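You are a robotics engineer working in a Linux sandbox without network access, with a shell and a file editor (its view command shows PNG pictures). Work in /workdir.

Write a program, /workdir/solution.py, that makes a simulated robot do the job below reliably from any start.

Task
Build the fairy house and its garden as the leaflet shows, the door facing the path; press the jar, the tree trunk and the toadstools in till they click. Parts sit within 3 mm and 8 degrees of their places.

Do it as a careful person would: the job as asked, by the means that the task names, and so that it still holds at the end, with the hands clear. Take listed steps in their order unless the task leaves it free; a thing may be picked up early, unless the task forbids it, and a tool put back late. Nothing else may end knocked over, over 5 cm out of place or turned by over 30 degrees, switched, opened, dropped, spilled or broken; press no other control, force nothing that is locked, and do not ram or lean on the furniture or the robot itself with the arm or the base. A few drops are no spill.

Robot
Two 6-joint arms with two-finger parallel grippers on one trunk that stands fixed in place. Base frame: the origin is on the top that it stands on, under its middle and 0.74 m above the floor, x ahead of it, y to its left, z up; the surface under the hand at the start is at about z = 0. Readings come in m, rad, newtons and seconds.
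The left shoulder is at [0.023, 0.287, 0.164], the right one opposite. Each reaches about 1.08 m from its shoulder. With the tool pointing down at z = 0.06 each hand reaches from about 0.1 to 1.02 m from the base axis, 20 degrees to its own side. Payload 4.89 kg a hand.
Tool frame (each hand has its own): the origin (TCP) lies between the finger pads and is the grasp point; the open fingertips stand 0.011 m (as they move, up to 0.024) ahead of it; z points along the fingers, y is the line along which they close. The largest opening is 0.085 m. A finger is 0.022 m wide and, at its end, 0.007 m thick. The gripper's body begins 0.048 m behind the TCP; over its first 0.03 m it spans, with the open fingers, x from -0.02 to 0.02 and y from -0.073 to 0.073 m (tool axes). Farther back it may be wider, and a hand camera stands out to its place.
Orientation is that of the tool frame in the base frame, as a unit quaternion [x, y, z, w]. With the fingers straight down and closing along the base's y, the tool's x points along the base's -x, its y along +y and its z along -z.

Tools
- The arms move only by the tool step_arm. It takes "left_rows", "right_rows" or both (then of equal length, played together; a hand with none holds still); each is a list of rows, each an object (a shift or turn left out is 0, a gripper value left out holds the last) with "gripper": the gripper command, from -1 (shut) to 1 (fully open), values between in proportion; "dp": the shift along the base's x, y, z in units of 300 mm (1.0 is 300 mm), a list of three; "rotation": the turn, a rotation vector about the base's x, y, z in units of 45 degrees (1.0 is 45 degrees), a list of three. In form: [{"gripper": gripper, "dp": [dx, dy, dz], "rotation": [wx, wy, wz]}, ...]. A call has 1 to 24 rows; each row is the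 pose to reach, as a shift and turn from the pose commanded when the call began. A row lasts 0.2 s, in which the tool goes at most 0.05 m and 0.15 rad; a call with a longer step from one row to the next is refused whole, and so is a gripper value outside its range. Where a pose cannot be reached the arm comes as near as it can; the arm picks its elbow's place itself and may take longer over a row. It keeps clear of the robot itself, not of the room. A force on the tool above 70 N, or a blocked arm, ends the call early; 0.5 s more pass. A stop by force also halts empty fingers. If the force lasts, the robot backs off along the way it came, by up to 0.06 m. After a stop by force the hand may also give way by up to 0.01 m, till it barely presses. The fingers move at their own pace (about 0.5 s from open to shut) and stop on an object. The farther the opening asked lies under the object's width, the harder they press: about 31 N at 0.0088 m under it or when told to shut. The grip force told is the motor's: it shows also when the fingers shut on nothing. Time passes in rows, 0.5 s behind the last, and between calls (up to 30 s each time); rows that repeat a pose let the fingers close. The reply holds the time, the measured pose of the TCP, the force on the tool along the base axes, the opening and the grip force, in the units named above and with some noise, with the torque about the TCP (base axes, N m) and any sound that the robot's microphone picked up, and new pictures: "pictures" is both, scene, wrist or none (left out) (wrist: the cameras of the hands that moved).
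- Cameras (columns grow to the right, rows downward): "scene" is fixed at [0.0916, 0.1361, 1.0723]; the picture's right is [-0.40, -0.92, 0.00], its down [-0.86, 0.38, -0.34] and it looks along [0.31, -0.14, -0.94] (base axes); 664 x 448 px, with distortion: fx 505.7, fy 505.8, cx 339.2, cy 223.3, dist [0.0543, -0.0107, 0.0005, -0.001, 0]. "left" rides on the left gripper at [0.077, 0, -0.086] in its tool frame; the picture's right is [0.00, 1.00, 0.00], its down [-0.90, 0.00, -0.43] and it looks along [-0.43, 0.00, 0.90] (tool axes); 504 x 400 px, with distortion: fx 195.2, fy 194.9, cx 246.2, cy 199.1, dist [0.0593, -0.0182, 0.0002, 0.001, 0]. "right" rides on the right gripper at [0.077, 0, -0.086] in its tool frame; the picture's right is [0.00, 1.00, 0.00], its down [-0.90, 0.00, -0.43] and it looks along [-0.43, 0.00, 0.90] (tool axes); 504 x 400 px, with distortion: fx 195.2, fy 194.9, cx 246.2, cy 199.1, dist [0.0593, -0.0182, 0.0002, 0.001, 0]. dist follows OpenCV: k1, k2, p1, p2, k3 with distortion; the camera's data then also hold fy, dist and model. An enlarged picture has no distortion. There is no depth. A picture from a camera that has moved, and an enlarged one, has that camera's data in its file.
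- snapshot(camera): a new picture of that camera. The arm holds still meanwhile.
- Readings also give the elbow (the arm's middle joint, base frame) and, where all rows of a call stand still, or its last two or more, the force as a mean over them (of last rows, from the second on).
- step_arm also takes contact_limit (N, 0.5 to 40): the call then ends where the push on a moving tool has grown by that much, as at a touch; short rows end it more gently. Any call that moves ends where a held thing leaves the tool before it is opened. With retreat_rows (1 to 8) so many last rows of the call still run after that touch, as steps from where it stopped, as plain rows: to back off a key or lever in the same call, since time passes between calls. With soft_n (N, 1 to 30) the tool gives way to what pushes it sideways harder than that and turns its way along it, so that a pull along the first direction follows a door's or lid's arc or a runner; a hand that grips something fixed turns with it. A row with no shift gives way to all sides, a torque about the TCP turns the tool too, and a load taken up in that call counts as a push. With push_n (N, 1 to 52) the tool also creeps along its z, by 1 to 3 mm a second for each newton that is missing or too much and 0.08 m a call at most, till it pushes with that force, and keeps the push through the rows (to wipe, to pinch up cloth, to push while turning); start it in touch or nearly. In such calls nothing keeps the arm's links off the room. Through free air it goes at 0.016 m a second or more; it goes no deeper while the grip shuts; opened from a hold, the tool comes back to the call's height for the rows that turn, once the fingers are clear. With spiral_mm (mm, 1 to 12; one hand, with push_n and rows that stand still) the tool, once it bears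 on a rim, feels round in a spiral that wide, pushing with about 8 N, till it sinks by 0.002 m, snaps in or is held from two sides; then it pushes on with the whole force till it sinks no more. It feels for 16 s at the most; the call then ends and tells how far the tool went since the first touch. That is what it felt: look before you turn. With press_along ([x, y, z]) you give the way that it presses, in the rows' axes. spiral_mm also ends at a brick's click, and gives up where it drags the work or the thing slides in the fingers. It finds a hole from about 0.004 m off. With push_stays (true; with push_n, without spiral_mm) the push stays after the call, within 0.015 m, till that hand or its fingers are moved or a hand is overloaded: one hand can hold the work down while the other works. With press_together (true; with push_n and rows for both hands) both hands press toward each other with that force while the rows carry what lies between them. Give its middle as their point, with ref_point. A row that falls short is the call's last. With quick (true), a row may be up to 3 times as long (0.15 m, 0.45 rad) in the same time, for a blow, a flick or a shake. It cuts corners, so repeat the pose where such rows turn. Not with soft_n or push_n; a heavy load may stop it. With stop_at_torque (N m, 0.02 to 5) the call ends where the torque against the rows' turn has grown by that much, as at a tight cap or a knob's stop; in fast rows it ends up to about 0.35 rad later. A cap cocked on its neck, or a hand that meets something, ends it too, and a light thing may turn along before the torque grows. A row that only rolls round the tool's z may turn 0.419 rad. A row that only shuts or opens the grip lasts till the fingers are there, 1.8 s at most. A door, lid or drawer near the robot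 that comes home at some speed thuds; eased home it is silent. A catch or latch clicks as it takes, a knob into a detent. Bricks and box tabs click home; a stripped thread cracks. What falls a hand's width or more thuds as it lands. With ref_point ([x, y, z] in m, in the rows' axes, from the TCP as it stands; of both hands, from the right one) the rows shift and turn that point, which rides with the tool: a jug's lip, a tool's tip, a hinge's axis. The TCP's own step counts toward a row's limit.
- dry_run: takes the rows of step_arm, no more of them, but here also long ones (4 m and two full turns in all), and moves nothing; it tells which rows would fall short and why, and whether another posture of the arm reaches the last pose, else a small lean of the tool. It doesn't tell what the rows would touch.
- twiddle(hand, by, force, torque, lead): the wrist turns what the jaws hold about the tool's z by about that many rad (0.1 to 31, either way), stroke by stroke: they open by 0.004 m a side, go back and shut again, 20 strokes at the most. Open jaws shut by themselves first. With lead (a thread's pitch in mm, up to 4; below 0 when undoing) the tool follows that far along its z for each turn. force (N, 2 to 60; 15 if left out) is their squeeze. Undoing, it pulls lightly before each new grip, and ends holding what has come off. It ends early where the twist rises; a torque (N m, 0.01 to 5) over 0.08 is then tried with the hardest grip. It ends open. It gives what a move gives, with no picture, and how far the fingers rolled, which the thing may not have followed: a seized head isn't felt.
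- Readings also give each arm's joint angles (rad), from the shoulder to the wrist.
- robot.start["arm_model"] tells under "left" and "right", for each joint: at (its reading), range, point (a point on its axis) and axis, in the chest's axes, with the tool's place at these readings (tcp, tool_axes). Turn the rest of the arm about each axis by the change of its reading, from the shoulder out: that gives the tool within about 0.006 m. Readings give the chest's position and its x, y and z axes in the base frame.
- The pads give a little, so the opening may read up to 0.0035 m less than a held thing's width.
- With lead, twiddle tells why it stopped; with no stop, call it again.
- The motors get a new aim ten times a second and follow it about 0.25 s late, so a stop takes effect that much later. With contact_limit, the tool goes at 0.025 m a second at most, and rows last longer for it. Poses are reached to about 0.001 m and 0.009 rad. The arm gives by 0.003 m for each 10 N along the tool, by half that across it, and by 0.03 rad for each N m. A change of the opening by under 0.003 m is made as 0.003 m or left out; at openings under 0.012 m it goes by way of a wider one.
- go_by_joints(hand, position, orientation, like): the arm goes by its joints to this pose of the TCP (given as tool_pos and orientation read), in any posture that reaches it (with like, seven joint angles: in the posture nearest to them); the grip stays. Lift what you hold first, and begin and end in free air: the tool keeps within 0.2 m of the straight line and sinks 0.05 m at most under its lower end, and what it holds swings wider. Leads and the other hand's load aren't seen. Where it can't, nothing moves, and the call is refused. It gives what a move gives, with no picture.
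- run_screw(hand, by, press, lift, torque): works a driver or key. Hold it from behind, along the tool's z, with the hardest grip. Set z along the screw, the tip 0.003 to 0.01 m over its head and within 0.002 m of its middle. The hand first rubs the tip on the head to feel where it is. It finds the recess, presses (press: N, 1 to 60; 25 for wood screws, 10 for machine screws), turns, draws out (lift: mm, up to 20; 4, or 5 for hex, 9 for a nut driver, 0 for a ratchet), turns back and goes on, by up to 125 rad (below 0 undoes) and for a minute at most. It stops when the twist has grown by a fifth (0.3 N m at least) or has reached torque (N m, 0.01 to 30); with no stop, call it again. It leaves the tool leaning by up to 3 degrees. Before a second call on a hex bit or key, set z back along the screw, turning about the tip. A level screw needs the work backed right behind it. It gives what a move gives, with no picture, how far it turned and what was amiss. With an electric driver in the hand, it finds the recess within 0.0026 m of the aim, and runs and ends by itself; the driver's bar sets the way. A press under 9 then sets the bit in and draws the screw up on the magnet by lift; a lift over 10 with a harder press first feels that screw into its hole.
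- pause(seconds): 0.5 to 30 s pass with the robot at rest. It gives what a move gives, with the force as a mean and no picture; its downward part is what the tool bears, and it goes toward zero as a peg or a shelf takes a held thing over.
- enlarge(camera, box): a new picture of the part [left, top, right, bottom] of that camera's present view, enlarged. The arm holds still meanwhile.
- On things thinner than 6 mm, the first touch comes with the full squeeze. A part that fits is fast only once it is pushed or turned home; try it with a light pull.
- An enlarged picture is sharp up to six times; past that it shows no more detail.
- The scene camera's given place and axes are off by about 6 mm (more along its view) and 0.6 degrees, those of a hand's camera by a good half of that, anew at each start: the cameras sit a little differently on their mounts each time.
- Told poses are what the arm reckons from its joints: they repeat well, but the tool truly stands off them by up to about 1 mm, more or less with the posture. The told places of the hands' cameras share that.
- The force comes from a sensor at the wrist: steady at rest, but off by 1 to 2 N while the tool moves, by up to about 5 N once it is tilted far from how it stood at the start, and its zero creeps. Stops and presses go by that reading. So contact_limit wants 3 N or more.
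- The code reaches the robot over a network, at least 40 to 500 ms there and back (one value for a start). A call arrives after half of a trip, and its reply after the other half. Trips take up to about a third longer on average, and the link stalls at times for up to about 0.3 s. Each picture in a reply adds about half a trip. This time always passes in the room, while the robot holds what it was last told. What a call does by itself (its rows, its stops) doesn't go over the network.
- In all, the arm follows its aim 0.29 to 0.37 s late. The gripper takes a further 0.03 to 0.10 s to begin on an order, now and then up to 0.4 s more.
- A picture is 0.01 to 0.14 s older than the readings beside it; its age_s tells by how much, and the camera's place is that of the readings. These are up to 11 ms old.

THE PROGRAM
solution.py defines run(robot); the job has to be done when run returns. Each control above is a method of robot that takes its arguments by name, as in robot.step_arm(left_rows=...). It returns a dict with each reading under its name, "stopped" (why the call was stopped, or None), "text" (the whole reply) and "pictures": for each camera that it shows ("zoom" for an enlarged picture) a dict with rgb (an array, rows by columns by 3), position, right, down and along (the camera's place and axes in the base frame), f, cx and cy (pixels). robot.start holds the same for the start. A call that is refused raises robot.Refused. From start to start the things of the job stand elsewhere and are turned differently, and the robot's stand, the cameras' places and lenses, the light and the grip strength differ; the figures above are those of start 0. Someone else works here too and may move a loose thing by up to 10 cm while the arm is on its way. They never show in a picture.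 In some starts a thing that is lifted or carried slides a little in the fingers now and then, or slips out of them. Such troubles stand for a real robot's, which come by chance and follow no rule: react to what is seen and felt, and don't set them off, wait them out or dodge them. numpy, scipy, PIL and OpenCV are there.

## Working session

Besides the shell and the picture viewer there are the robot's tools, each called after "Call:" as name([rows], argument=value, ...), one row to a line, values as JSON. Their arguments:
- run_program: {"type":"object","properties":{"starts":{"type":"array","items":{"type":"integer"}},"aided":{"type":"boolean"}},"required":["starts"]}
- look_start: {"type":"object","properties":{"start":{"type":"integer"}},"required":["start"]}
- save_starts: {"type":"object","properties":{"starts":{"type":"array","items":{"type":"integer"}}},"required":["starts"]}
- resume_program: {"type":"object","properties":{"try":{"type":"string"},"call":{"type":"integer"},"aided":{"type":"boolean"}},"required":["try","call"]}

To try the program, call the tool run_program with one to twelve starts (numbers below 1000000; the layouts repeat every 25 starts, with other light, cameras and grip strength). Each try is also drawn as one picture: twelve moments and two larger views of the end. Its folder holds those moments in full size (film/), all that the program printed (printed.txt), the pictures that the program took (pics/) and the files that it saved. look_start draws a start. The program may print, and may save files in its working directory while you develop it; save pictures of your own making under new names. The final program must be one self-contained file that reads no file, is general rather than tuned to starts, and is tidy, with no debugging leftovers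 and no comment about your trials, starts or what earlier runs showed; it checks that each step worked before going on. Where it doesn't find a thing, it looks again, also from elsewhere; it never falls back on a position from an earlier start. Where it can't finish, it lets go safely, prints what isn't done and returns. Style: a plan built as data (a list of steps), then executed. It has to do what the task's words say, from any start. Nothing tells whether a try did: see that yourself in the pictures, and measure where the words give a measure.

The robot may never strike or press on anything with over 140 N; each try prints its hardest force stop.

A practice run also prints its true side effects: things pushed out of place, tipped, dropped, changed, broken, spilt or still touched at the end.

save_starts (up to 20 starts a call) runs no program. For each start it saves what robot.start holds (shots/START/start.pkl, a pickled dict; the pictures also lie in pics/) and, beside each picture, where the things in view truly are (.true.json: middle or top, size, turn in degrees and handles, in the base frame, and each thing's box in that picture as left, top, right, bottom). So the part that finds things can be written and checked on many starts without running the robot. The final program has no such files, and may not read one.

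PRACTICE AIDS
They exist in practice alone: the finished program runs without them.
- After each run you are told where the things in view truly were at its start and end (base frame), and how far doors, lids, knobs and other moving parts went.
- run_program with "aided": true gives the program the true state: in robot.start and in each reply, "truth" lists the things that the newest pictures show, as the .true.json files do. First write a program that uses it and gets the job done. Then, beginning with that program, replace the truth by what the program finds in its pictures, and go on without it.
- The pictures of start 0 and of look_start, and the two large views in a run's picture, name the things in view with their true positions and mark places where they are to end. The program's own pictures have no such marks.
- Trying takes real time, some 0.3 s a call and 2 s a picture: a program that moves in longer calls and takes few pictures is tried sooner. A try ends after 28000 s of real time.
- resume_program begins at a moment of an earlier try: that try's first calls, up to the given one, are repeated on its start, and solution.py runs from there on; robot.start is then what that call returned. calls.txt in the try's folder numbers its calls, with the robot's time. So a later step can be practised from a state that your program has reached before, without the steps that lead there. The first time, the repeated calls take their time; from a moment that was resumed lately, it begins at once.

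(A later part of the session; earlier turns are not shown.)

Call:
run_program(starts=[150,151,152,153,154,155,156,157,158,159,160,161], aided=false)

```text
start 150: the program ran to its end; ended at 1037 s after 656 calls; force stops 0; side effects: none; picture: runs/038_start150/film.png
truly, at the start (base frame, m): garden slab middle [0.428, 0.013, 0.016], turned -91.0 degrees; small electric candle middle [0.326, 0.21, 0.037], turned -3.0 degrees; spotted roof middle [0.414, 0.331, 0.043], turned 96.0 degrees; chimney pot middle [0.263, 0.373, 0.022], turned 119.0 degrees; tree crown middle [0.301, 0.331, 0.037], turned 96.0 degrees; little bird middle [0.337, 0.281, 0.024], turned -84.0 degrees; picket fence middle [0.262, -0.221, 0.029], turned -91.0 degrees; picket fence middle [0.26, -0.315, 0.029], turned -91.0 degrees; picket fence middle [0.317, -0.223, 0.029], turned -91.0 degrees; picket fence middle [0.315, -0.316, 0.029], turned -91.0 degrees; garden arch middle [0.436, -0.272, 0.042], turned -91.0 degrees; cottage jar middle [0.444, 0.233, 0.047], turned 136.0 degrees; tree trunk middle [0.378, 0.21, 0.043], turned 96.0 degrees; toadstool middle [0.307, -0.152, 0.01], turned 124.0 degrees; toadstool middle [0.504, -0.231, 0.01], turned -46.0 degrees; toadstool middle [0.374, -0.333, 0.028], turned 89.0 degrees
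truly, at the end (base frame, m): garden slab middle [0.428, 0.013, 0.016], turned -91.0 degrees; spotted roof middle [0.459, 0.013, 0.117], turned 53.0 degrees; chimney pot middle [0.459, 0.014, 0.146], turned -22.0 degrees; tree crown middle [0.484, 0.098, 0.081], turned 54.0 degrees; little bird middle [0.485, 0.098, 0.106], turned -88.0 degrees; picket fence middle [0.359, -0.058, 0.033], turned -91.0 degrees; picket fence middle [0.413, -0.094, 0.033], turned 0.0 degrees; picket fence middle [0.361, 0.086, 0.033], turned -90.0 degrees; picket fence middle [0.416, 0.12, 0.033], turned -1.0 degrees; garden arch middle [0.36, 0.014, 0.046], turned -91.0 degrees; cottage jar middle [0.458, 0.013, 0.061], turned -91.0 degrees; tree trunk middle [0.484, 0.098, 0.047], turned 83.0 degrees; toadstool middle [0.481, -0.066, 0.032], turned -165.0 degrees; toadstool middle [0.406, -0.044, 0.032], turned -77.0 degrees; toadstool middle [0.407, 0.072, 0.032], turned 146.0 degrees; yellow t-shirt middle [0.583, 0.569, 0.032], its own corners (two of the hem, then the upper outer ends) [[0.504, 0.565, 0.001], [0.576, 0.573, 0.001], [0.632, 0.471, 0.001], [0.528, 0.646, 0.001]], the middle of its top edge [0.667, 0.546, 0.005], 21% lying open
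The fairy house and its garden are built.

start 151: the program ran to its end; ended at 985 s after 543 calls; force stops 0; side effects: none; picture: runs/038_start151/film.png
truly, at the start (base frame, m): garden slab middle [0.297, 0.136, 0.016], turned -5.0 degrees; small electric candle middle [0.193, 0.345, 0.037], turned 86.0 degrees; spotted roof middle [0.338, 0.441, 0.043], turned 86.0 degrees; chimney pot middle [0.177, 0.401, 0.022], turned 86.0 degrees; tree crown middle [0.227, 0.461, 0.037], turned 86.0 degrees; little bird middle [0.254, 0.405, 0.024], turned -94.0 degrees; picket fence middle [0.175, -0.068, 0.029], turned -90.0 degrees; picket fence middle [0.175, -0.162, 0.029], turned -90.0 degrees; picket fence middle [0.23, -0.068, 0.029], turned -90.0 degrees; picket fence middle [0.23, -0.162, 0.029], turned -90.0 degrees; garden arch middle [0.35, -0.115, 0.042], turned -90.0 degrees; cottage jar middle [0.344, 0.348, 0.057], turned -59.0 degrees; tree trunk middle [0.282, 0.328, 0.043], turned 86.0 degrees; toadstool middle [0.459, -0.111, 0.01], turned 15.0 degrees; toadstool middle [0.29, -0.115, 0.028], turned 90.0 degrees; toadstool middle [0.267, -0.281, 0.01], turned -44.0 degrees
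truly, at the end (base frame, m): garden slab middle [0.297, 0.136, 0.016], turned -5.0 degrees; small electric candle middle [0.3, 0.166, 0.047], turned 14.0 degrees; spotted roof middle [0.3, 0.166, 0.117], turned 31.0 degrees; chimney pot middle [0.3, 0.166, 0.146], turned 97.0 degrees; tree crown middle [0.216, 0.197, 0.081], turned 43.0 degrees; little bird middle [0.216, 0.198, 0.106], turned -5.0 degrees; picket fence middle [0.363, 0.063, 0.033], turned 175.0 degrees; picket fence middle [0.22, 0.074, 0.033], turned -5.0 degrees; picket fence middle [0.402, 0.113, 0.033], turned -95.0 degrees; picket fence middle [0.189, 0.131, 0.033], turned 85.0 degrees; garden arch middle [0.291, 0.069, 0.046], turned -4.0 degrees; cottage jar middle [0.299, 0.166, 0.061], turned -5.0 degrees; tree trunk middle [0.216, 0.197, 0.047], turned 51.0 degrees; toadstool middle [0.379, 0.183, 0.032], turned -75.0 degrees; toadstool middle [0.353, 0.109, 0.032], turned 118.0 degrees; toadstool middle [0.237, 0.119, 0.032], turned -79.0 degrees
The fairy house and its garden are built.

start 152: the program ran to its end; ended at 1416 s after 654 calls; force stops 0; side effects: none; picture: runs/038_start152/film.png
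truly, at the start (base frame, m): garden slab middle [0.345, 0.0, 0.016], turned -90.0 degrees; small electric candle middle [0.266, 0.201, 0.037], turned 90.0 degrees; spotted roof middle [0.377, 0.312, 0.043], turned 90.0 degrees; chimney pot middle [0.22, 0.26, 0.022], turned 90.0 degrees; tree crown middle [0.265, 0.323, 0.037], turned 90.0 degrees; little bird middle [0.184, 0.451, 0.008], turned -130.0 degrees; picket fence middle [0.225, -0.218, 0.029], turned -90.0 degrees; picket fence middle [0.225, -0.312, 0.029], turned -90.0 degrees; picket fence middle [0.28, -0.218, 0.029], turned -90.0 degrees; picket fence middle [0.28, -0.312, 0.029], turned -90.0 degrees; garden arch middle [0.4, -0.265, 0.042], turned -90.0 degrees; cottage jar middle [0.458, 0.117, 0.039], turned -76.0 degrees; tree trunk middle [0.33, 0.195, 0.043], turned 90.0 degrees; toadstool middle [0.34, -0.203, 0.028], turned 90.0 degrees; toadstool middle [0.4, -0.144, 0.01], turned 132.0 degrees; toadstool middle [0.323, -0.405, 0.01], turned -144.0 degrees
truly, at the end (base frame, m): garden slab middle [0.345, 0.0, 0.016], turned -90.0 degrees; small electric candle middle [0.375, 0.0, 0.047], turned 74.0 degrees; spotted roof middle [0.377, 0.312, 0.043], turned 90.0 degrees; chimney pot middle [0.22, 0.26, 0.022], turned 90.0 degrees; tree crown middle [0.4, 0.086, 0.081], turned 69.0 degrees; little bird middle [0.162, 0.449, 0.008], turned -116.0 degrees; picket fence middle [0.225, -0.218, 0.029], turned -90.0 degrees; picket fence middle [0.225, -0.312, 0.029], turned -90.0 degrees; picket fence middle [0.28, -0.218, 0.029], turned -90.0 degrees; picket fence middle [0.28, -0.312, 0.029], turned -90.0 degrees; garden arch middle [0.4, -0.265, 0.042], turned -90.0 degrees; cottage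 jar middle [0.375, 0.0, 0.061], turned -89.0 degrees; tree trunk middle [0.399, 0.086, 0.047], turned 78.0 degrees; toadstool middle [0.323, -0.058, 0.032], turned 106.0 degrees; toadstool middle [0.398, -0.078, 0.032], turned -176.0 degrees; toadstool middle [0.323, 0.058, 0.032], turned -126.0 degrees
bird: the fingers closed to 17 mm on the bird, which is not as planned; trying again
bird: the fingers closed to 22 mm on the bird, which is not as planned; trying again
bird: the fingers cannot get at the bird; trying again
bird: the fingers cannot get at the bird; trying again
bird: the fingers cannot get at the bird; trying again
bird: the fingers cannot get at the bird; trying again
bird: the fingers cannot get at the bird; trying again
bird: the fingers cannot get at the bird; trying again
bird: the fingers cannot get at the bird; trying again
bird: the fingers cannot get at the bird; trying again
bird: the fingers cannot get at the bird; trying again
bird: the fingers cannot get at the bird; trying again
bird: the fingers cannot get at the bird; trying again
bird: the fingers cannot get at the bird; trying again
bird: the fingers cannot get at the bird; trying again
bird: the fingers cannot get at the bird; trying again
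Stopped: the bird could not be put in its place. Not done: bird, roof, chimney pot, left side fence, left front fence, right front fence, right side fence, arch

start 153: the program ran to its end; ended at 1131 s after 575 calls; force stops 0; side effects: none; picture: runs/038_start153/film.png
truly, at the start (base frame, m): garden slab middle [0.395, 0.1, 0.016], turned -90.0 degrees; small electric candle middle [0.333, 0.294, 0.037], turned -156.0 degrees; spotted roof middle [0.424, 0.42, 0.043], turned 93.0 degrees; chimney pot middle [0.271, 0.36, 0.022], turned 93.0 degrees; tree crown middle [0.312, 0.425, 0.037], turned 93.0 degrees; little bird middle [0.346, 0.374, 0.024], turned -87.0 degrees; picket fence middle [0.27, -0.118, 0.029], turned -93.0 degrees; picket fence middle [0.264, -0.212, 0.029], turned -93.0 degrees; picket fence middle [0.325, -0.122, 0.029], turned -93.0 degrees; picket fence middle [0.319, -0.215, 0.029], turned -93.0 degrees; garden arch middle [0.442, -0.175, 0.042], turned -93.0 degrees; cottage jar middle [0.517, 0.275, 0.028], turned -40.0 degrees; tree trunk middle [0.384, 0.301, 0.043], turned 93.0 degrees; toadstool middle [0.316, -0.054, 0.017], turned 136.0 degrees; toadstool middle [0.506, -0.128, 0.01], turned 33.0 degrees; toadstool middle [0.509, -0.212, 0.01], turned -83.0 degrees
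truly, at the end (base frame, m): garden slab middle [0.395, 0.1, 0.016], turned -90.0 degrees; small electric candle middle [0.425, 0.1, 0.047], turned 172.0 degrees; spotted roof middle [0.425, 0.101, 0.117], turned 45.0 degrees; chimney pot middle [0.424, 0.101, 0.146], turned 61.0 degrees; tree crown middle [0.449, 0.186, 0.081], turned 48.0 degrees; little bird middle [0.45, 0.186, 0.106], turned -89.0 degrees; picket fence middle [0.381, -0.007, 0.033], turned -180.0 degrees; picket fence middle [0.327, 0.028, 0.033], turned -90.0 degrees; picket fence middle [0.327, 0.172, 0.033], turned -90.0 degrees; picket fence middle [0.381, 0.207, 0.033], turned 0.0 degrees; garden arch middle [0.327, 0.1, 0.046], turned -90.0 degrees; cottage jar middle [0.425, 0.1, 0.061], turned -90.0 degrees; toadstool middle [0.448, 0.022, 0.032], turned 179.0 degrees; toadstool middle [0.373, 0.042, 0.032], turned 156.0 degrees; toadstool middle [0.373, 0.158, 0.032], turned 16.0 degrees; yellow t-shirt middle [0.583, 0.669, 0.032], its own corners (two of the hem, then the upper outer ends) [[0.504, 0.665, 0.001], [0.576, 0.673, 0.001], [0.632, 0.571, 0.001], [0.528, 0.746, 0.001]], the middle of its top edge [0.667, 0.646, 0.005], 21% lying open
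The fairy house and its garden are built.

start 154: the program ran to its end; ended at 952 s after 513 calls; force stops 0; side effects: none; picture: runs/038_start154/film.png
truly, at the start (base frame, m): garden slab middle [0.356, 0.038, 0.016], turned -95.0 degrees; small electric candle middle [0.281, 0.274, 0.037], turned -52.0 degrees; spotted roof middle [0.381, 0.38, 0.043], turned 94.0 degrees; chimney pot middle [0.228, 0.318, 0.022], turned 94.0 degrees; tree crown middle [0.269, 0.384, 0.037], turned 94.0 degrees; little bird middle [0.303, 0.333, 0.024], turned -86.0 degrees; picket fence middle [0.225, -0.168, 0.029], turned -90.0 degrees; picket fence middle [0.225, -0.262, 0.029], turned -90.0 degrees; picket fence middle [0.28, -0.168, 0.029], turned -90.0 degrees; picket fence middle [0.28, -0.262, 0.029], turned -90.0 degrees; garden arch middle [0.4, -0.215, 0.042], turned -90.0 degrees; cottage jar middle [0.441, 0.24, 0.047], turned -16.0 degrees; tree trunk middle [0.342, 0.26, 0.043], turned 94.0 degrees; toadstool middle [0.385, -0.349, 0.01], turned 107.0 degrees; toadstool middle [0.34, -0.215, 0.028], turned 90.0 degrees; toadstool middle [0.209, -0.352, 0.01], turned -95.0 degrees
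truly, at the end (base frame, m): garden slab middle [0.356, 0.038, 0.016], turned -95.0 degrees; small electric candle middle [0.386, 0.036, 0.047], turned -83.0 degrees; spotted roof middle [0.385, 0.035, 0.117], turned 39.0 degrees; chimney pot middle [0.386, 0.035, 0.146], turned 18.0 degrees; tree crown middle [0.417, 0.119, 0.081], turned 60.0 degrees; little bird middle [0.418, 0.119, 0.106], turned -94.0 degrees; picket fence middle [0.333, -0.068, 0.033], turned 175.0 degrees; picket fence middle [0.282, -0.029, 0.033], turned -94.0 degrees; picket fence middle [0.294, 0.115, 0.033], turned -94.0 degrees; picket fence middle [0.351, 0.145, 0.033], turned -5.0 degrees; garden arch middle [0.288, 0.043, 0.046], turned -95.0 degrees; cottage jar middle [0.386, 0.035, 0.061], turned -95.0 degrees; tree trunk middle [0.417, 0.119, 0.047], turned 76.0 degrees; toadstool middle [0.402, -0.044, 0.032], turned -141.0 degrees; toadstool middle [0.329, -0.018, 0.032], turned 111.0 degrees; toadstool middle [0.339, 0.097, 0.032], turned -153.0 degrees
The fairy house and its garden are built.

start 155: the program ran to its end; ended at 846 s after 489 calls; force stops 0; side effects: none; picture: runs/038_start155/film.png
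truly, at the start (base frame, m): garden slab middle [0.427, 0.097, 0.016], turned -92.0 degrees; small electric candle middle [0.315, 0.269, 0.037], turned -151.0 degrees; spotted roof middle [0.431, 0.408, 0.043], turned 94.0 degrees; chimney pot middle [0.278, 0.344, 0.022], turned 94.0 degrees; tree crown middle [0.318, 0.411, 0.037], turned 94.0 degrees; little bird middle [0.353, 0.36, 0.024], turned -86.0 degrees; picket fence middle [0.274, -0.129, 0.029], turned -84.0 degrees; picket fence middle [0.284, -0.222, 0.029], turned -84.0 degrees; picket fence middle [0.329, -0.123, 0.029], turned -84.0 degrees; picket fence middle [0.339, -0.216, 0.029], turned -84.0 degrees; garden arch middle [0.453, -0.156, 0.042], turned -84.0 degrees; cottage jar middle [0.451, 0.317, 0.057], turned -51.0 degrees; tree trunk middle [0.393, 0.288, 0.043], turned 94.0 degrees; toadstool middle [0.386, -0.101, 0.028], turned 96.0 degrees; toadstool middle [0.393, -0.163, 0.028], turned 96.0 degrees; toadstool middle [0.4, -0.224, 0.028], turned 96.0 degrees
truly, at the end (base frame, m): garden slab middle [0.427, 0.097, 0.016], turned -92.0 degrees; small electric candle middle [0.457, 0.096, 0.047], turned -178.0 degrees; spotted roof middle [0.457, 0.096, 0.117], turned 46.0 degrees; chimney pot middle [0.457, 0.096, 0.146], turned 65.0 degrees; tree crown middle [0.483, 0.181, 0.081], turned 50.0 degrees; little bird middle [0.484, 0.181, 0.106], turned -92.0 degrees; picket fence middle [0.41, -0.01, 0.033], turned -2.0 degrees; picket fence middle [0.357, 0.027, 0.033], turned -91.0 degrees; picket fence middle [0.361, 0.171, 0.033], turned -92.0 degrees; picket fence middle [0.416, 0.204, 0.033], turned -2.0 degrees; garden arch middle [0.359, 0.099, 0.046], turned -92.0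 degrees; cottage jar middle [0.457, 0.096, 0.061], turned -91.0 degrees; tree trunk middle [0.483, 0.181, 0.047], turned 79.0 degrees; toadstool middle [0.478, 0.017, 0.032], turned 107.0 degrees; toadstool middle [0.403, 0.04, 0.032], turned 111.0 degrees; toadstool middle [0.407, 0.156, 0.032], turned 146.0 degrees
The fairy house and its garden are built.

start 156: the program ran to its end; ended at 1118 s after 619 calls; force stops 0; side effects: none; picture: runs/038_start156/film.png
truly, at the start (base frame, m): garden slab middle [0.393, 0.175, 0.016], turned -91.0 degrees; small electric candle middle [0.322, 0.42, 0.037], turned 158.0 degrees; spotted roof middle [0.419, 0.476, 0.043], turned 90.0 degrees; chimney pot middle [0.262, 0.424, 0.022], turned 90.0 degrees; tree crown middle [0.307, 0.487, 0.037], turned 90.0 degrees; little bird middle [0.498, 0.448, 0.017], turned 25.0 degrees; picket fence middle [0.275, -0.068, 0.029], turned -90.0 degrees; picket fence middle [0.275, -0.162, 0.029], turned -90.0 degrees; picket fence middle [0.33, -0.068, 0.029], turned -90.0 degrees; picket fence middle [0.33, -0.162, 0.029], turned -90.0 degrees; garden arch middle [0.45, -0.115, 0.042], turned -90.0 degrees; cottage jar middle [0.452, 0.377, 0.047], turned 33.0 degrees; tree trunk middle [0.372, 0.359, 0.043], turned 90.0 degrees; toadstool middle [0.385, 0.029, 0.021], turned 90.0 degrees; toadstool middle [0.3, -0.251, 0.01], turned -147.0 degrees; toadstool middle [0.512, -0.109, 0.01], turned 45.0 degrees
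truly, at the end (base frame, m): garden slab middle [0.393, 0.175, 0.016], turned -91.0 degrees; small electric candle middle [0.423, 0.174, 0.047], turned 108.0 degrees; spotted roof middle [0.423, 0.175, 0.117], turned 47.0 degrees; chimney pot middle [0.423, 0.175, 0.146], turned 56.0 degrees; tree crown middle [0.449, 0.26, 0.081], turned 52.0 degrees; little bird middle [0.45, 0.26, 0.106], turned -92.0 degrees; picket fence middle [0.376, 0.068, 0.033], turned 179.0 degrees; picket fence middle [0.324, 0.105, 0.033], turned -92.0 degrees; picket fence middle [0.327, 0.249, 0.033], turned -91.0 degrees; picket fence middle [0.382, 0.282, 0.033], turned -1.0 degrees; garden arch middle [0.325, 0.177, 0.046], turned -92.0 degrees; cottage jar middle [0.423, 0.174, 0.061], turned -91.0 degrees; tree trunk middle [0.449, 0.26, 0.047], turned 78.0 degrees; toadstool middle [0.445, 0.096, 0.032], turned -143.0 degrees; toadstool middle [0.37, 0.117, 0.032], turned -104.0 degrees; toadstool middle [0.373, 0.233, 0.032], turned -161.0 degrees
back red toadstool: the back red toadstool is not where it was; trying again
The fairy house and its garden are built.

start 157: the program ran to its end; ended at 983 s after 574 calls; force stops 0; side effects: none; picture: runs/038_start157/film.png
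truly, at the start (base frame, m): garden slab middle [0.417, 0.137, 0.016], turned 95.0 degrees; small electric candle middle [0.25, 0.332, 0.037], turned -44.0 degrees; spotted roof middle [0.413, 0.445, 0.043], turned 92.0 degrees; chimney pot middle [0.33, 0.528, 0.015], turned -25.0 degrees; tree crown middle [0.301, 0.452, 0.037], turned 92.0 degrees; little bird middle [0.334, 0.4, 0.024], turned -88.0 degrees; picket fence middle [0.275, -0.068, 0.029], turned -90.0 degrees; picket fence middle [0.275, -0.162, 0.029], turned -90.0 degrees; picket fence middle [0.33, -0.068, 0.029], turned -90.0 degrees; picket fence middle [0.33, -0.162, 0.029], turned -90.0 degrees; garden arch middle [0.45, -0.115, 0.042], turned -90.0 degrees; cottage jar middle [0.446, 0.34, 0.047], turned 27.0 degrees; tree trunk middle [0.37, 0.326, 0.043], turned 92.0 degrees; toadstool middle [0.5, -0.178, 0.016], turned -12.0 degrees; toadstool middle [0.531, -0.087, 0.01], turned -77.0 degrees; toadstool middle [0.427, -0.267, 0.01], turned 31.0 degrees
truly, at the end (base frame, m): garden slab middle [0.417, 0.137, 0.016], turned 95.0 degrees; spotted roof middle [0.386, 0.134, 0.117], turned 38.0 degrees; chimney pot middle [0.386, 0.134, 0.146], turned -98.0 degrees; tree crown middle [0.372, 0.046, 0.081], turned 30.0 degrees; little bird middle [0.371, 0.046, 0.106], turned 96.0 degrees; picket fence middle [0.42, 0.245, 0.033], turned -175.0 degrees; picket fence middle [0.478, 0.215, 0.033], turned -84.0 degrees; picket fence middle [0.491, 0.072, 0.033], turned -84.0 degrees; picket fence middle [0.441, 0.032, 0.033], turned -174.0 degrees; garden arch middle [0.484, 0.143, 0.046], turned -85.0 degrees; cottage jar middle [0.387, 0.134, 0.061], turned 95.0 degrees; tree trunk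 middle [0.371, 0.046, 0.047], turned 49.0 degrees; toadstool middle [0.357, 0.209, 0.032], turned -145.0 degrees; toadstool middle [0.433, 0.196, 0.032], turned -61.0 degrees; toadstool middle [0.444, 0.081, 0.032], turned 101.0 degrees; house board middle [0.353, 0.396, 0.009], turned -88.0 degrees
The fairy house and its garden are built.

start 158: the program ran to its end; ended at 1324 s after 754 calls; force stops 0; side effects: none; picture: runs/038_start158/film.png
truly, at the start (base frame, m): garden slab middle [0.395, 0.15, 0.016], turned -90.0 degrees; small electric candle middle [0.331, 0.403, 0.037], turned 10.0 degrees; spotted roof middle [0.434, 0.477, 0.043], turned 82.0 degrees; chimney pot middle [0.34, 0.324, 0.008], turned 172.0 degrees; tree crown middle [0.325, 0.503, 0.037], turned 82.0 degrees; little bird middle [0.348, 0.446, 0.024], turned -98.0 degrees; picket fence middle [0.275, -0.068, 0.029], turned -90.0 degrees; picket fence middle [0.275, -0.162, 0.029], turned -90.0 degrees; picket fence middle [0.33, -0.068, 0.029], turned -90.0 degrees; picket fence middle [0.33, -0.162, 0.029], turned -90.0 degrees; garden arch middle [0.45, -0.115, 0.042], turned -90.0 degrees; cottage jar middle [0.457, 0.335, 0.047], turned 131.0 degrees; tree trunk middle [0.371, 0.367, 0.043], turned 82.0 degrees; toadstool middle [0.361, 0.015, 0.022], turned 67.0 degrees; toadstool middle [0.495, -0.046, 0.01], turned -68.0 degrees; toadstool middle [0.399, -0.233, 0.01], turned -122.0 degrees
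truly, at the end (base frame, m): garden slab middle [0.395, 0.15, 0.016], turned -90.0 degrees; spotted roof middle [0.425, 0.151, 0.117], turned 26.0 degrees; chimney pot middle [0.425, 0.151, 0.146], turned -129.0 degrees; tree crown middle [0.448, 0.236, 0.081], turned 30.0 degrees; little bird middle [0.449, 0.236, 0.106], turned -90.0 degrees; picket fence middle [0.381, 0.043, 0.033], turned 180.0 degrees; picket fence middle [0.327, 0.078, 0.033], turned -90.0 degrees; picket fence middle [0.327, 0.222, 0.033], turned -90.0 degrees; picket fence middle [0.381, 0.257, 0.033], turned 0.0 degrees; garden arch middle [0.327, 0.15, 0.046], turned -90.0 degrees; cottage jar middle [0.425, 0.15, 0.061], turned -91.0 degrees; toadstool middle [0.373, 0.092, 0.032], turned -72.0 degrees; toadstool middle [0.373, 0.208, 0.032], turned -108.0 degrees; house board middle [0.366, 0.439, 0.009], turned -98.0 degrees; yellow t-shirt middle [0.583, 0.719, 0.032], its own corners (two of the hem, then the upper outer ends) [[0.504, 0.715, 0.001], [0.576, 0.723, 0.001], [0.632, 0.621, 0.001], [0.528, 0.796, 0.001]], the middle of its top edge [0.667, 0.696, 0.005], 21% lying open
yellow toadstool: the fingers closed to 35 mm on the yellow toadstool, which is not as planned; trying again
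front red toadstool: the fingers closed to 15 mm on the front red toadstool, which is not as planned; trying again
roof: the roof is not where it was; trying again
The fairy house and its garden are built.

start 159: the program ran to its end; ended at 952 s after 580 calls; force stops 0; side effects: none; picture: runs/038_start159/film.png
truly, at the start (base frame, m): garden slab middle [0.365, -0.058, 0.016], turned -85.0 degrees; small electric candle middle [0.243, 0.191, 0.037], turned 87.0 degrees; spotted roof middle [0.377, 0.262, 0.043], turned 90.0 degrees; chimney pot middle [0.23, 0.089, 0.008], turned -18.0 degrees; tree crown middle [0.265, 0.273, 0.037], turned 90.0 degrees; little bird middle [0.256, 0.325, 0.017], turned 139.0 degrees; picket fence middle [0.225, -0.268, 0.029], turned -90.0 degrees; picket fence middle [0.225, -0.362, 0.029], turned -90.0 degrees; picket fence middle [0.28, -0.268, 0.029], turned -90.0 degrees; picket fence middle [0.28, -0.362, 0.029], turned -90.0 degrees; garden arch middle [0.4, -0.315, 0.042], turned -90.0 degrees; cottage jar middle [0.485, 0.17, 0.029], turned -2.0 degrees; tree trunk middle [0.33, 0.145, 0.043], turned 90.0 degrees; toadstool middle [0.54, -0.332, 0.01], turned 49.0 degrees; toadstool middle [0.34, -0.315, 0.028], turned 90.0 degrees; toadstool middle [0.452, -0.347, 0.01], turned -72.0 degrees
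truly, at the end (base frame, m): garden slab middle [0.365, -0.058, 0.016], turned -85.0 degrees; spotted roof middle [0.394, -0.057, 0.117], turned 49.0 degrees; chimney pot middle [0.394, -0.057, 0.146], turned -49.0 degrees; tree crown middle [0.412, 0.031, 0.081], turned 56.0 degrees; little bird middle [0.413, 0.031, 0.106], turned -85.0 degrees; picket fence middle [0.303, -0.136, 0.033], turned -85.0 degrees; picket fence middle [0.359, -0.166, 0.033], turned -176.0 degrees; picket fence middle [0.291, 0.008, 0.033], turned -86.0 degrees; picket fence middle [0.342, 0.047, 0.033], turned 5.0 degrees; garden arch middle [0.297, -0.064, 0.046], turned -85.0 degrees; cottage jar middle [0.395, -0.056, 0.061], turned -86.0 degrees; tree trunk middle [0.412, 0.031, 0.047], turned 80.0 degrees; toadstool middle [0.424, -0.132, 0.032], turned -178.0 degrees; toadstool middle [0.348, -0.118, 0.032], turned 120.0 degrees; toadstool middle [0.338, -0.002, 0.032], turned -128.0 degrees; yellow t-shirt middle [0.533, 0.52, 0.032], its own corners (two of the hem, then the upper outer ends) [[0.454, 0.515, 0.001], [0.526, 0.523, 0.001], [0.582, 0.421, 0.001], [0.478, 0.597, 0.001]], the middle of its top edge [0.617, 0.496, 0.005], 21% lying open
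The fairy house and its garden are built.

start 160: the program ran to its end; ended at 1244 s after 684 calls; force stops 0; side effects: none; picture: runs/038_start160/film.png
truly, at the start (base frame, m): garden slab middle [0.345, -0.05, 0.016], turned -90.0 degrees; small electric candle middle [0.21, 0.148, 0.037], turned 58.0 degrees; spotted roof middle [0.377, 0.262, 0.043], turned 90.0 degrees; chimney pot middle [0.285, 0.327, 0.015], turned 162.0 degrees; tree crown middle [0.265, 0.273, 0.037], turned 90.0 degrees; little bird middle [0.295, 0.103, 0.017], turned 113.0 degrees; picket fence middle [0.225, -0.268, 0.029], turned -90.0 degrees; picket fence middle [0.225, -0.362, 0.029], turned -90.0 degrees; picket fence middle [0.28, -0.268, 0.029], turned -90.0 degrees; picket fence middle [0.28, -0.362, 0.029], turned -90.0 degrees; garden arch middle [0.4, -0.315, 0.042], turned -90.0 degrees; cottage jar middle [0.402, 0.117, 0.047], turned -40.0 degrees; tree trunk middle [0.33, 0.145, 0.043], turned 90.0 degrees; toadstool middle [0.289, -0.435, 0.01], turned 35.0 degrees; toadstool middle [0.327, -0.199, 0.016], turned 85.0 degrees; toadstool middle [0.485, -0.372, 0.01], turned -27.0 degrees
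truly, at the end (base frame, m): garden slab middle [0.345, -0.05, 0.016], turned -90.0 degrees; spotted roof middle [0.375, -0.05, 0.117], turned 45.0 degrees; chimney pot middle [0.375, -0.05, 0.146], turned 101.0 degrees; tree crown middle [0.399, 0.036, 0.081], turned 65.0 degrees; little bird middle [0.401, 0.036, 0.106], turned -89.0 degrees; picket fence middle [0.331, 0.057, 0.033], turned 0.0 degrees; picket fence middle [0.331, -0.157, 0.033], turned -180.0 degrees; picket fence middle [0.277, 0.022, 0.033], turned -90.0 degrees; picket fence middle [0.277, -0.122, 0.033], turned -90.0 degrees; garden arch middle [0.277, -0.05, 0.046], turned -89.0 degrees; cottage jar middle [0.375, -0.05, 0.061], turned -89.0 degrees; tree trunk middle [0.399, 0.036, 0.047], turned 78.0 degrees; toadstool middle [0.323, -0.108, 0.032], turned -19.0 degrees; toadstool middle [0.398, -0.128, 0.032], turned -99.0 degrees; toadstool middle [0.323, 0.008, 0.032], turned 28.0 degrees; yellow t-shirt middle [0.533, 0.52, 0.032], its own corners (two of the hem, then the upper outer ends) [[0.454, 0.515, 0.001], [0.526, 0.523, 0.001], [0.582, 0.421, 0.001], [0.478, 0.597, 0.001]], the middle of its top edge [0.617, 0.496, 0.005], 21% lying open
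bird: the fingers closed to 4 mm on the bird, which is not as planned; trying again
bird: the fingers closed to 29 mm on the bird, which is not as planned; trying again
The fairy house and its garden are built.

start 161: the program ran to its end; ended at 989 s after 555 calls; force stops 0; side effects: none; picture: runs/038_start161/film.png
truly, at the start (base frame, m): garden slab middle [0.392, 0.04, 0.016], turned 179.0 degrees; small electric candle middle [0.323, 0.33, 0.037], turned -32.0 degrees; spotted roof middle [0.419, 0.424, 0.043], turned 89.0 degrees; chimney pot middle [0.261, 0.375, 0.022], turned 89.0 degrees; tree crown middle [0.307, 0.437, 0.037], turned 89.0 degrees; little bird middle [0.347, 0.251, 0.017], turned -126.0 degrees; picket fence middle [0.275, -0.118, 0.029], turned -90.0 degrees; picket fence middle [0.275, -0.212, 0.029], turned -90.0 degrees; picket fence middle [0.33, -0.118, 0.029], turned -90.0 degrees; picket fence middle [0.33, -0.212, 0.029], turned -90.0 degrees; garden arch middle [0.45, -0.165, 0.042], turned -90.0 degrees; cottage jar middle [0.46, 0.292, 0.047], turned 149.0 degrees; tree trunk middle [0.37, 0.308, 0.043], turned 89.0 degrees; toadstool middle [0.39, -0.103, 0.028], turned 90.0 degrees; toadstool middle [0.466, -0.308, 0.01], turned 6.0 degrees; toadstool middle [0.402, -0.282, 0.01], turned -39.0 degrees
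truly, at the end (base frame, m): garden slab middle [0.392, 0.04, 0.016], turned 179.0 degrees; small electric candle middle [0.392, 0.009, 0.047], turned -80.0 degrees; spotted roof middle [0.392, 0.01, 0.117], turned 25.0 degrees; chimney pot middle [0.392, 0.01, 0.146], turned 40.0 degrees; tree crown middle [0.478, -0.017, 0.081], turned 13.0 degrees; little bird middle [0.478, -0.018, 0.106], turned 179.0 degrees; picket fence middle [0.286, 0.056, 0.033], turned -91.0 degrees; picket fence middle [0.322, 0.109, 0.033], turned -1.0 degrees; picket fence middle [0.5, 0.052, 0.033], turned -91.0 degrees; picket fence middle [0.465, 0.106, 0.033], turned -1.0 degrees; garden arch middle [0.394, 0.108, 0.046], turned -1.0 degrees; cottage jar middle [0.392, 0.01, 0.061], turned 178.0 degrees; tree trunk middle [0.478, -0.016, 0.047], turned 48.0 degrees; toadstool middle [0.335, 0.063, 0.032], turned 101.0 degrees; toadstool middle [0.314, -0.012, 0.032], turned 44.0 degrees; toadstool middle [0.451, 0.061, 0.032], turned -53.0 degrees
The fairy house and its garden are built.
```

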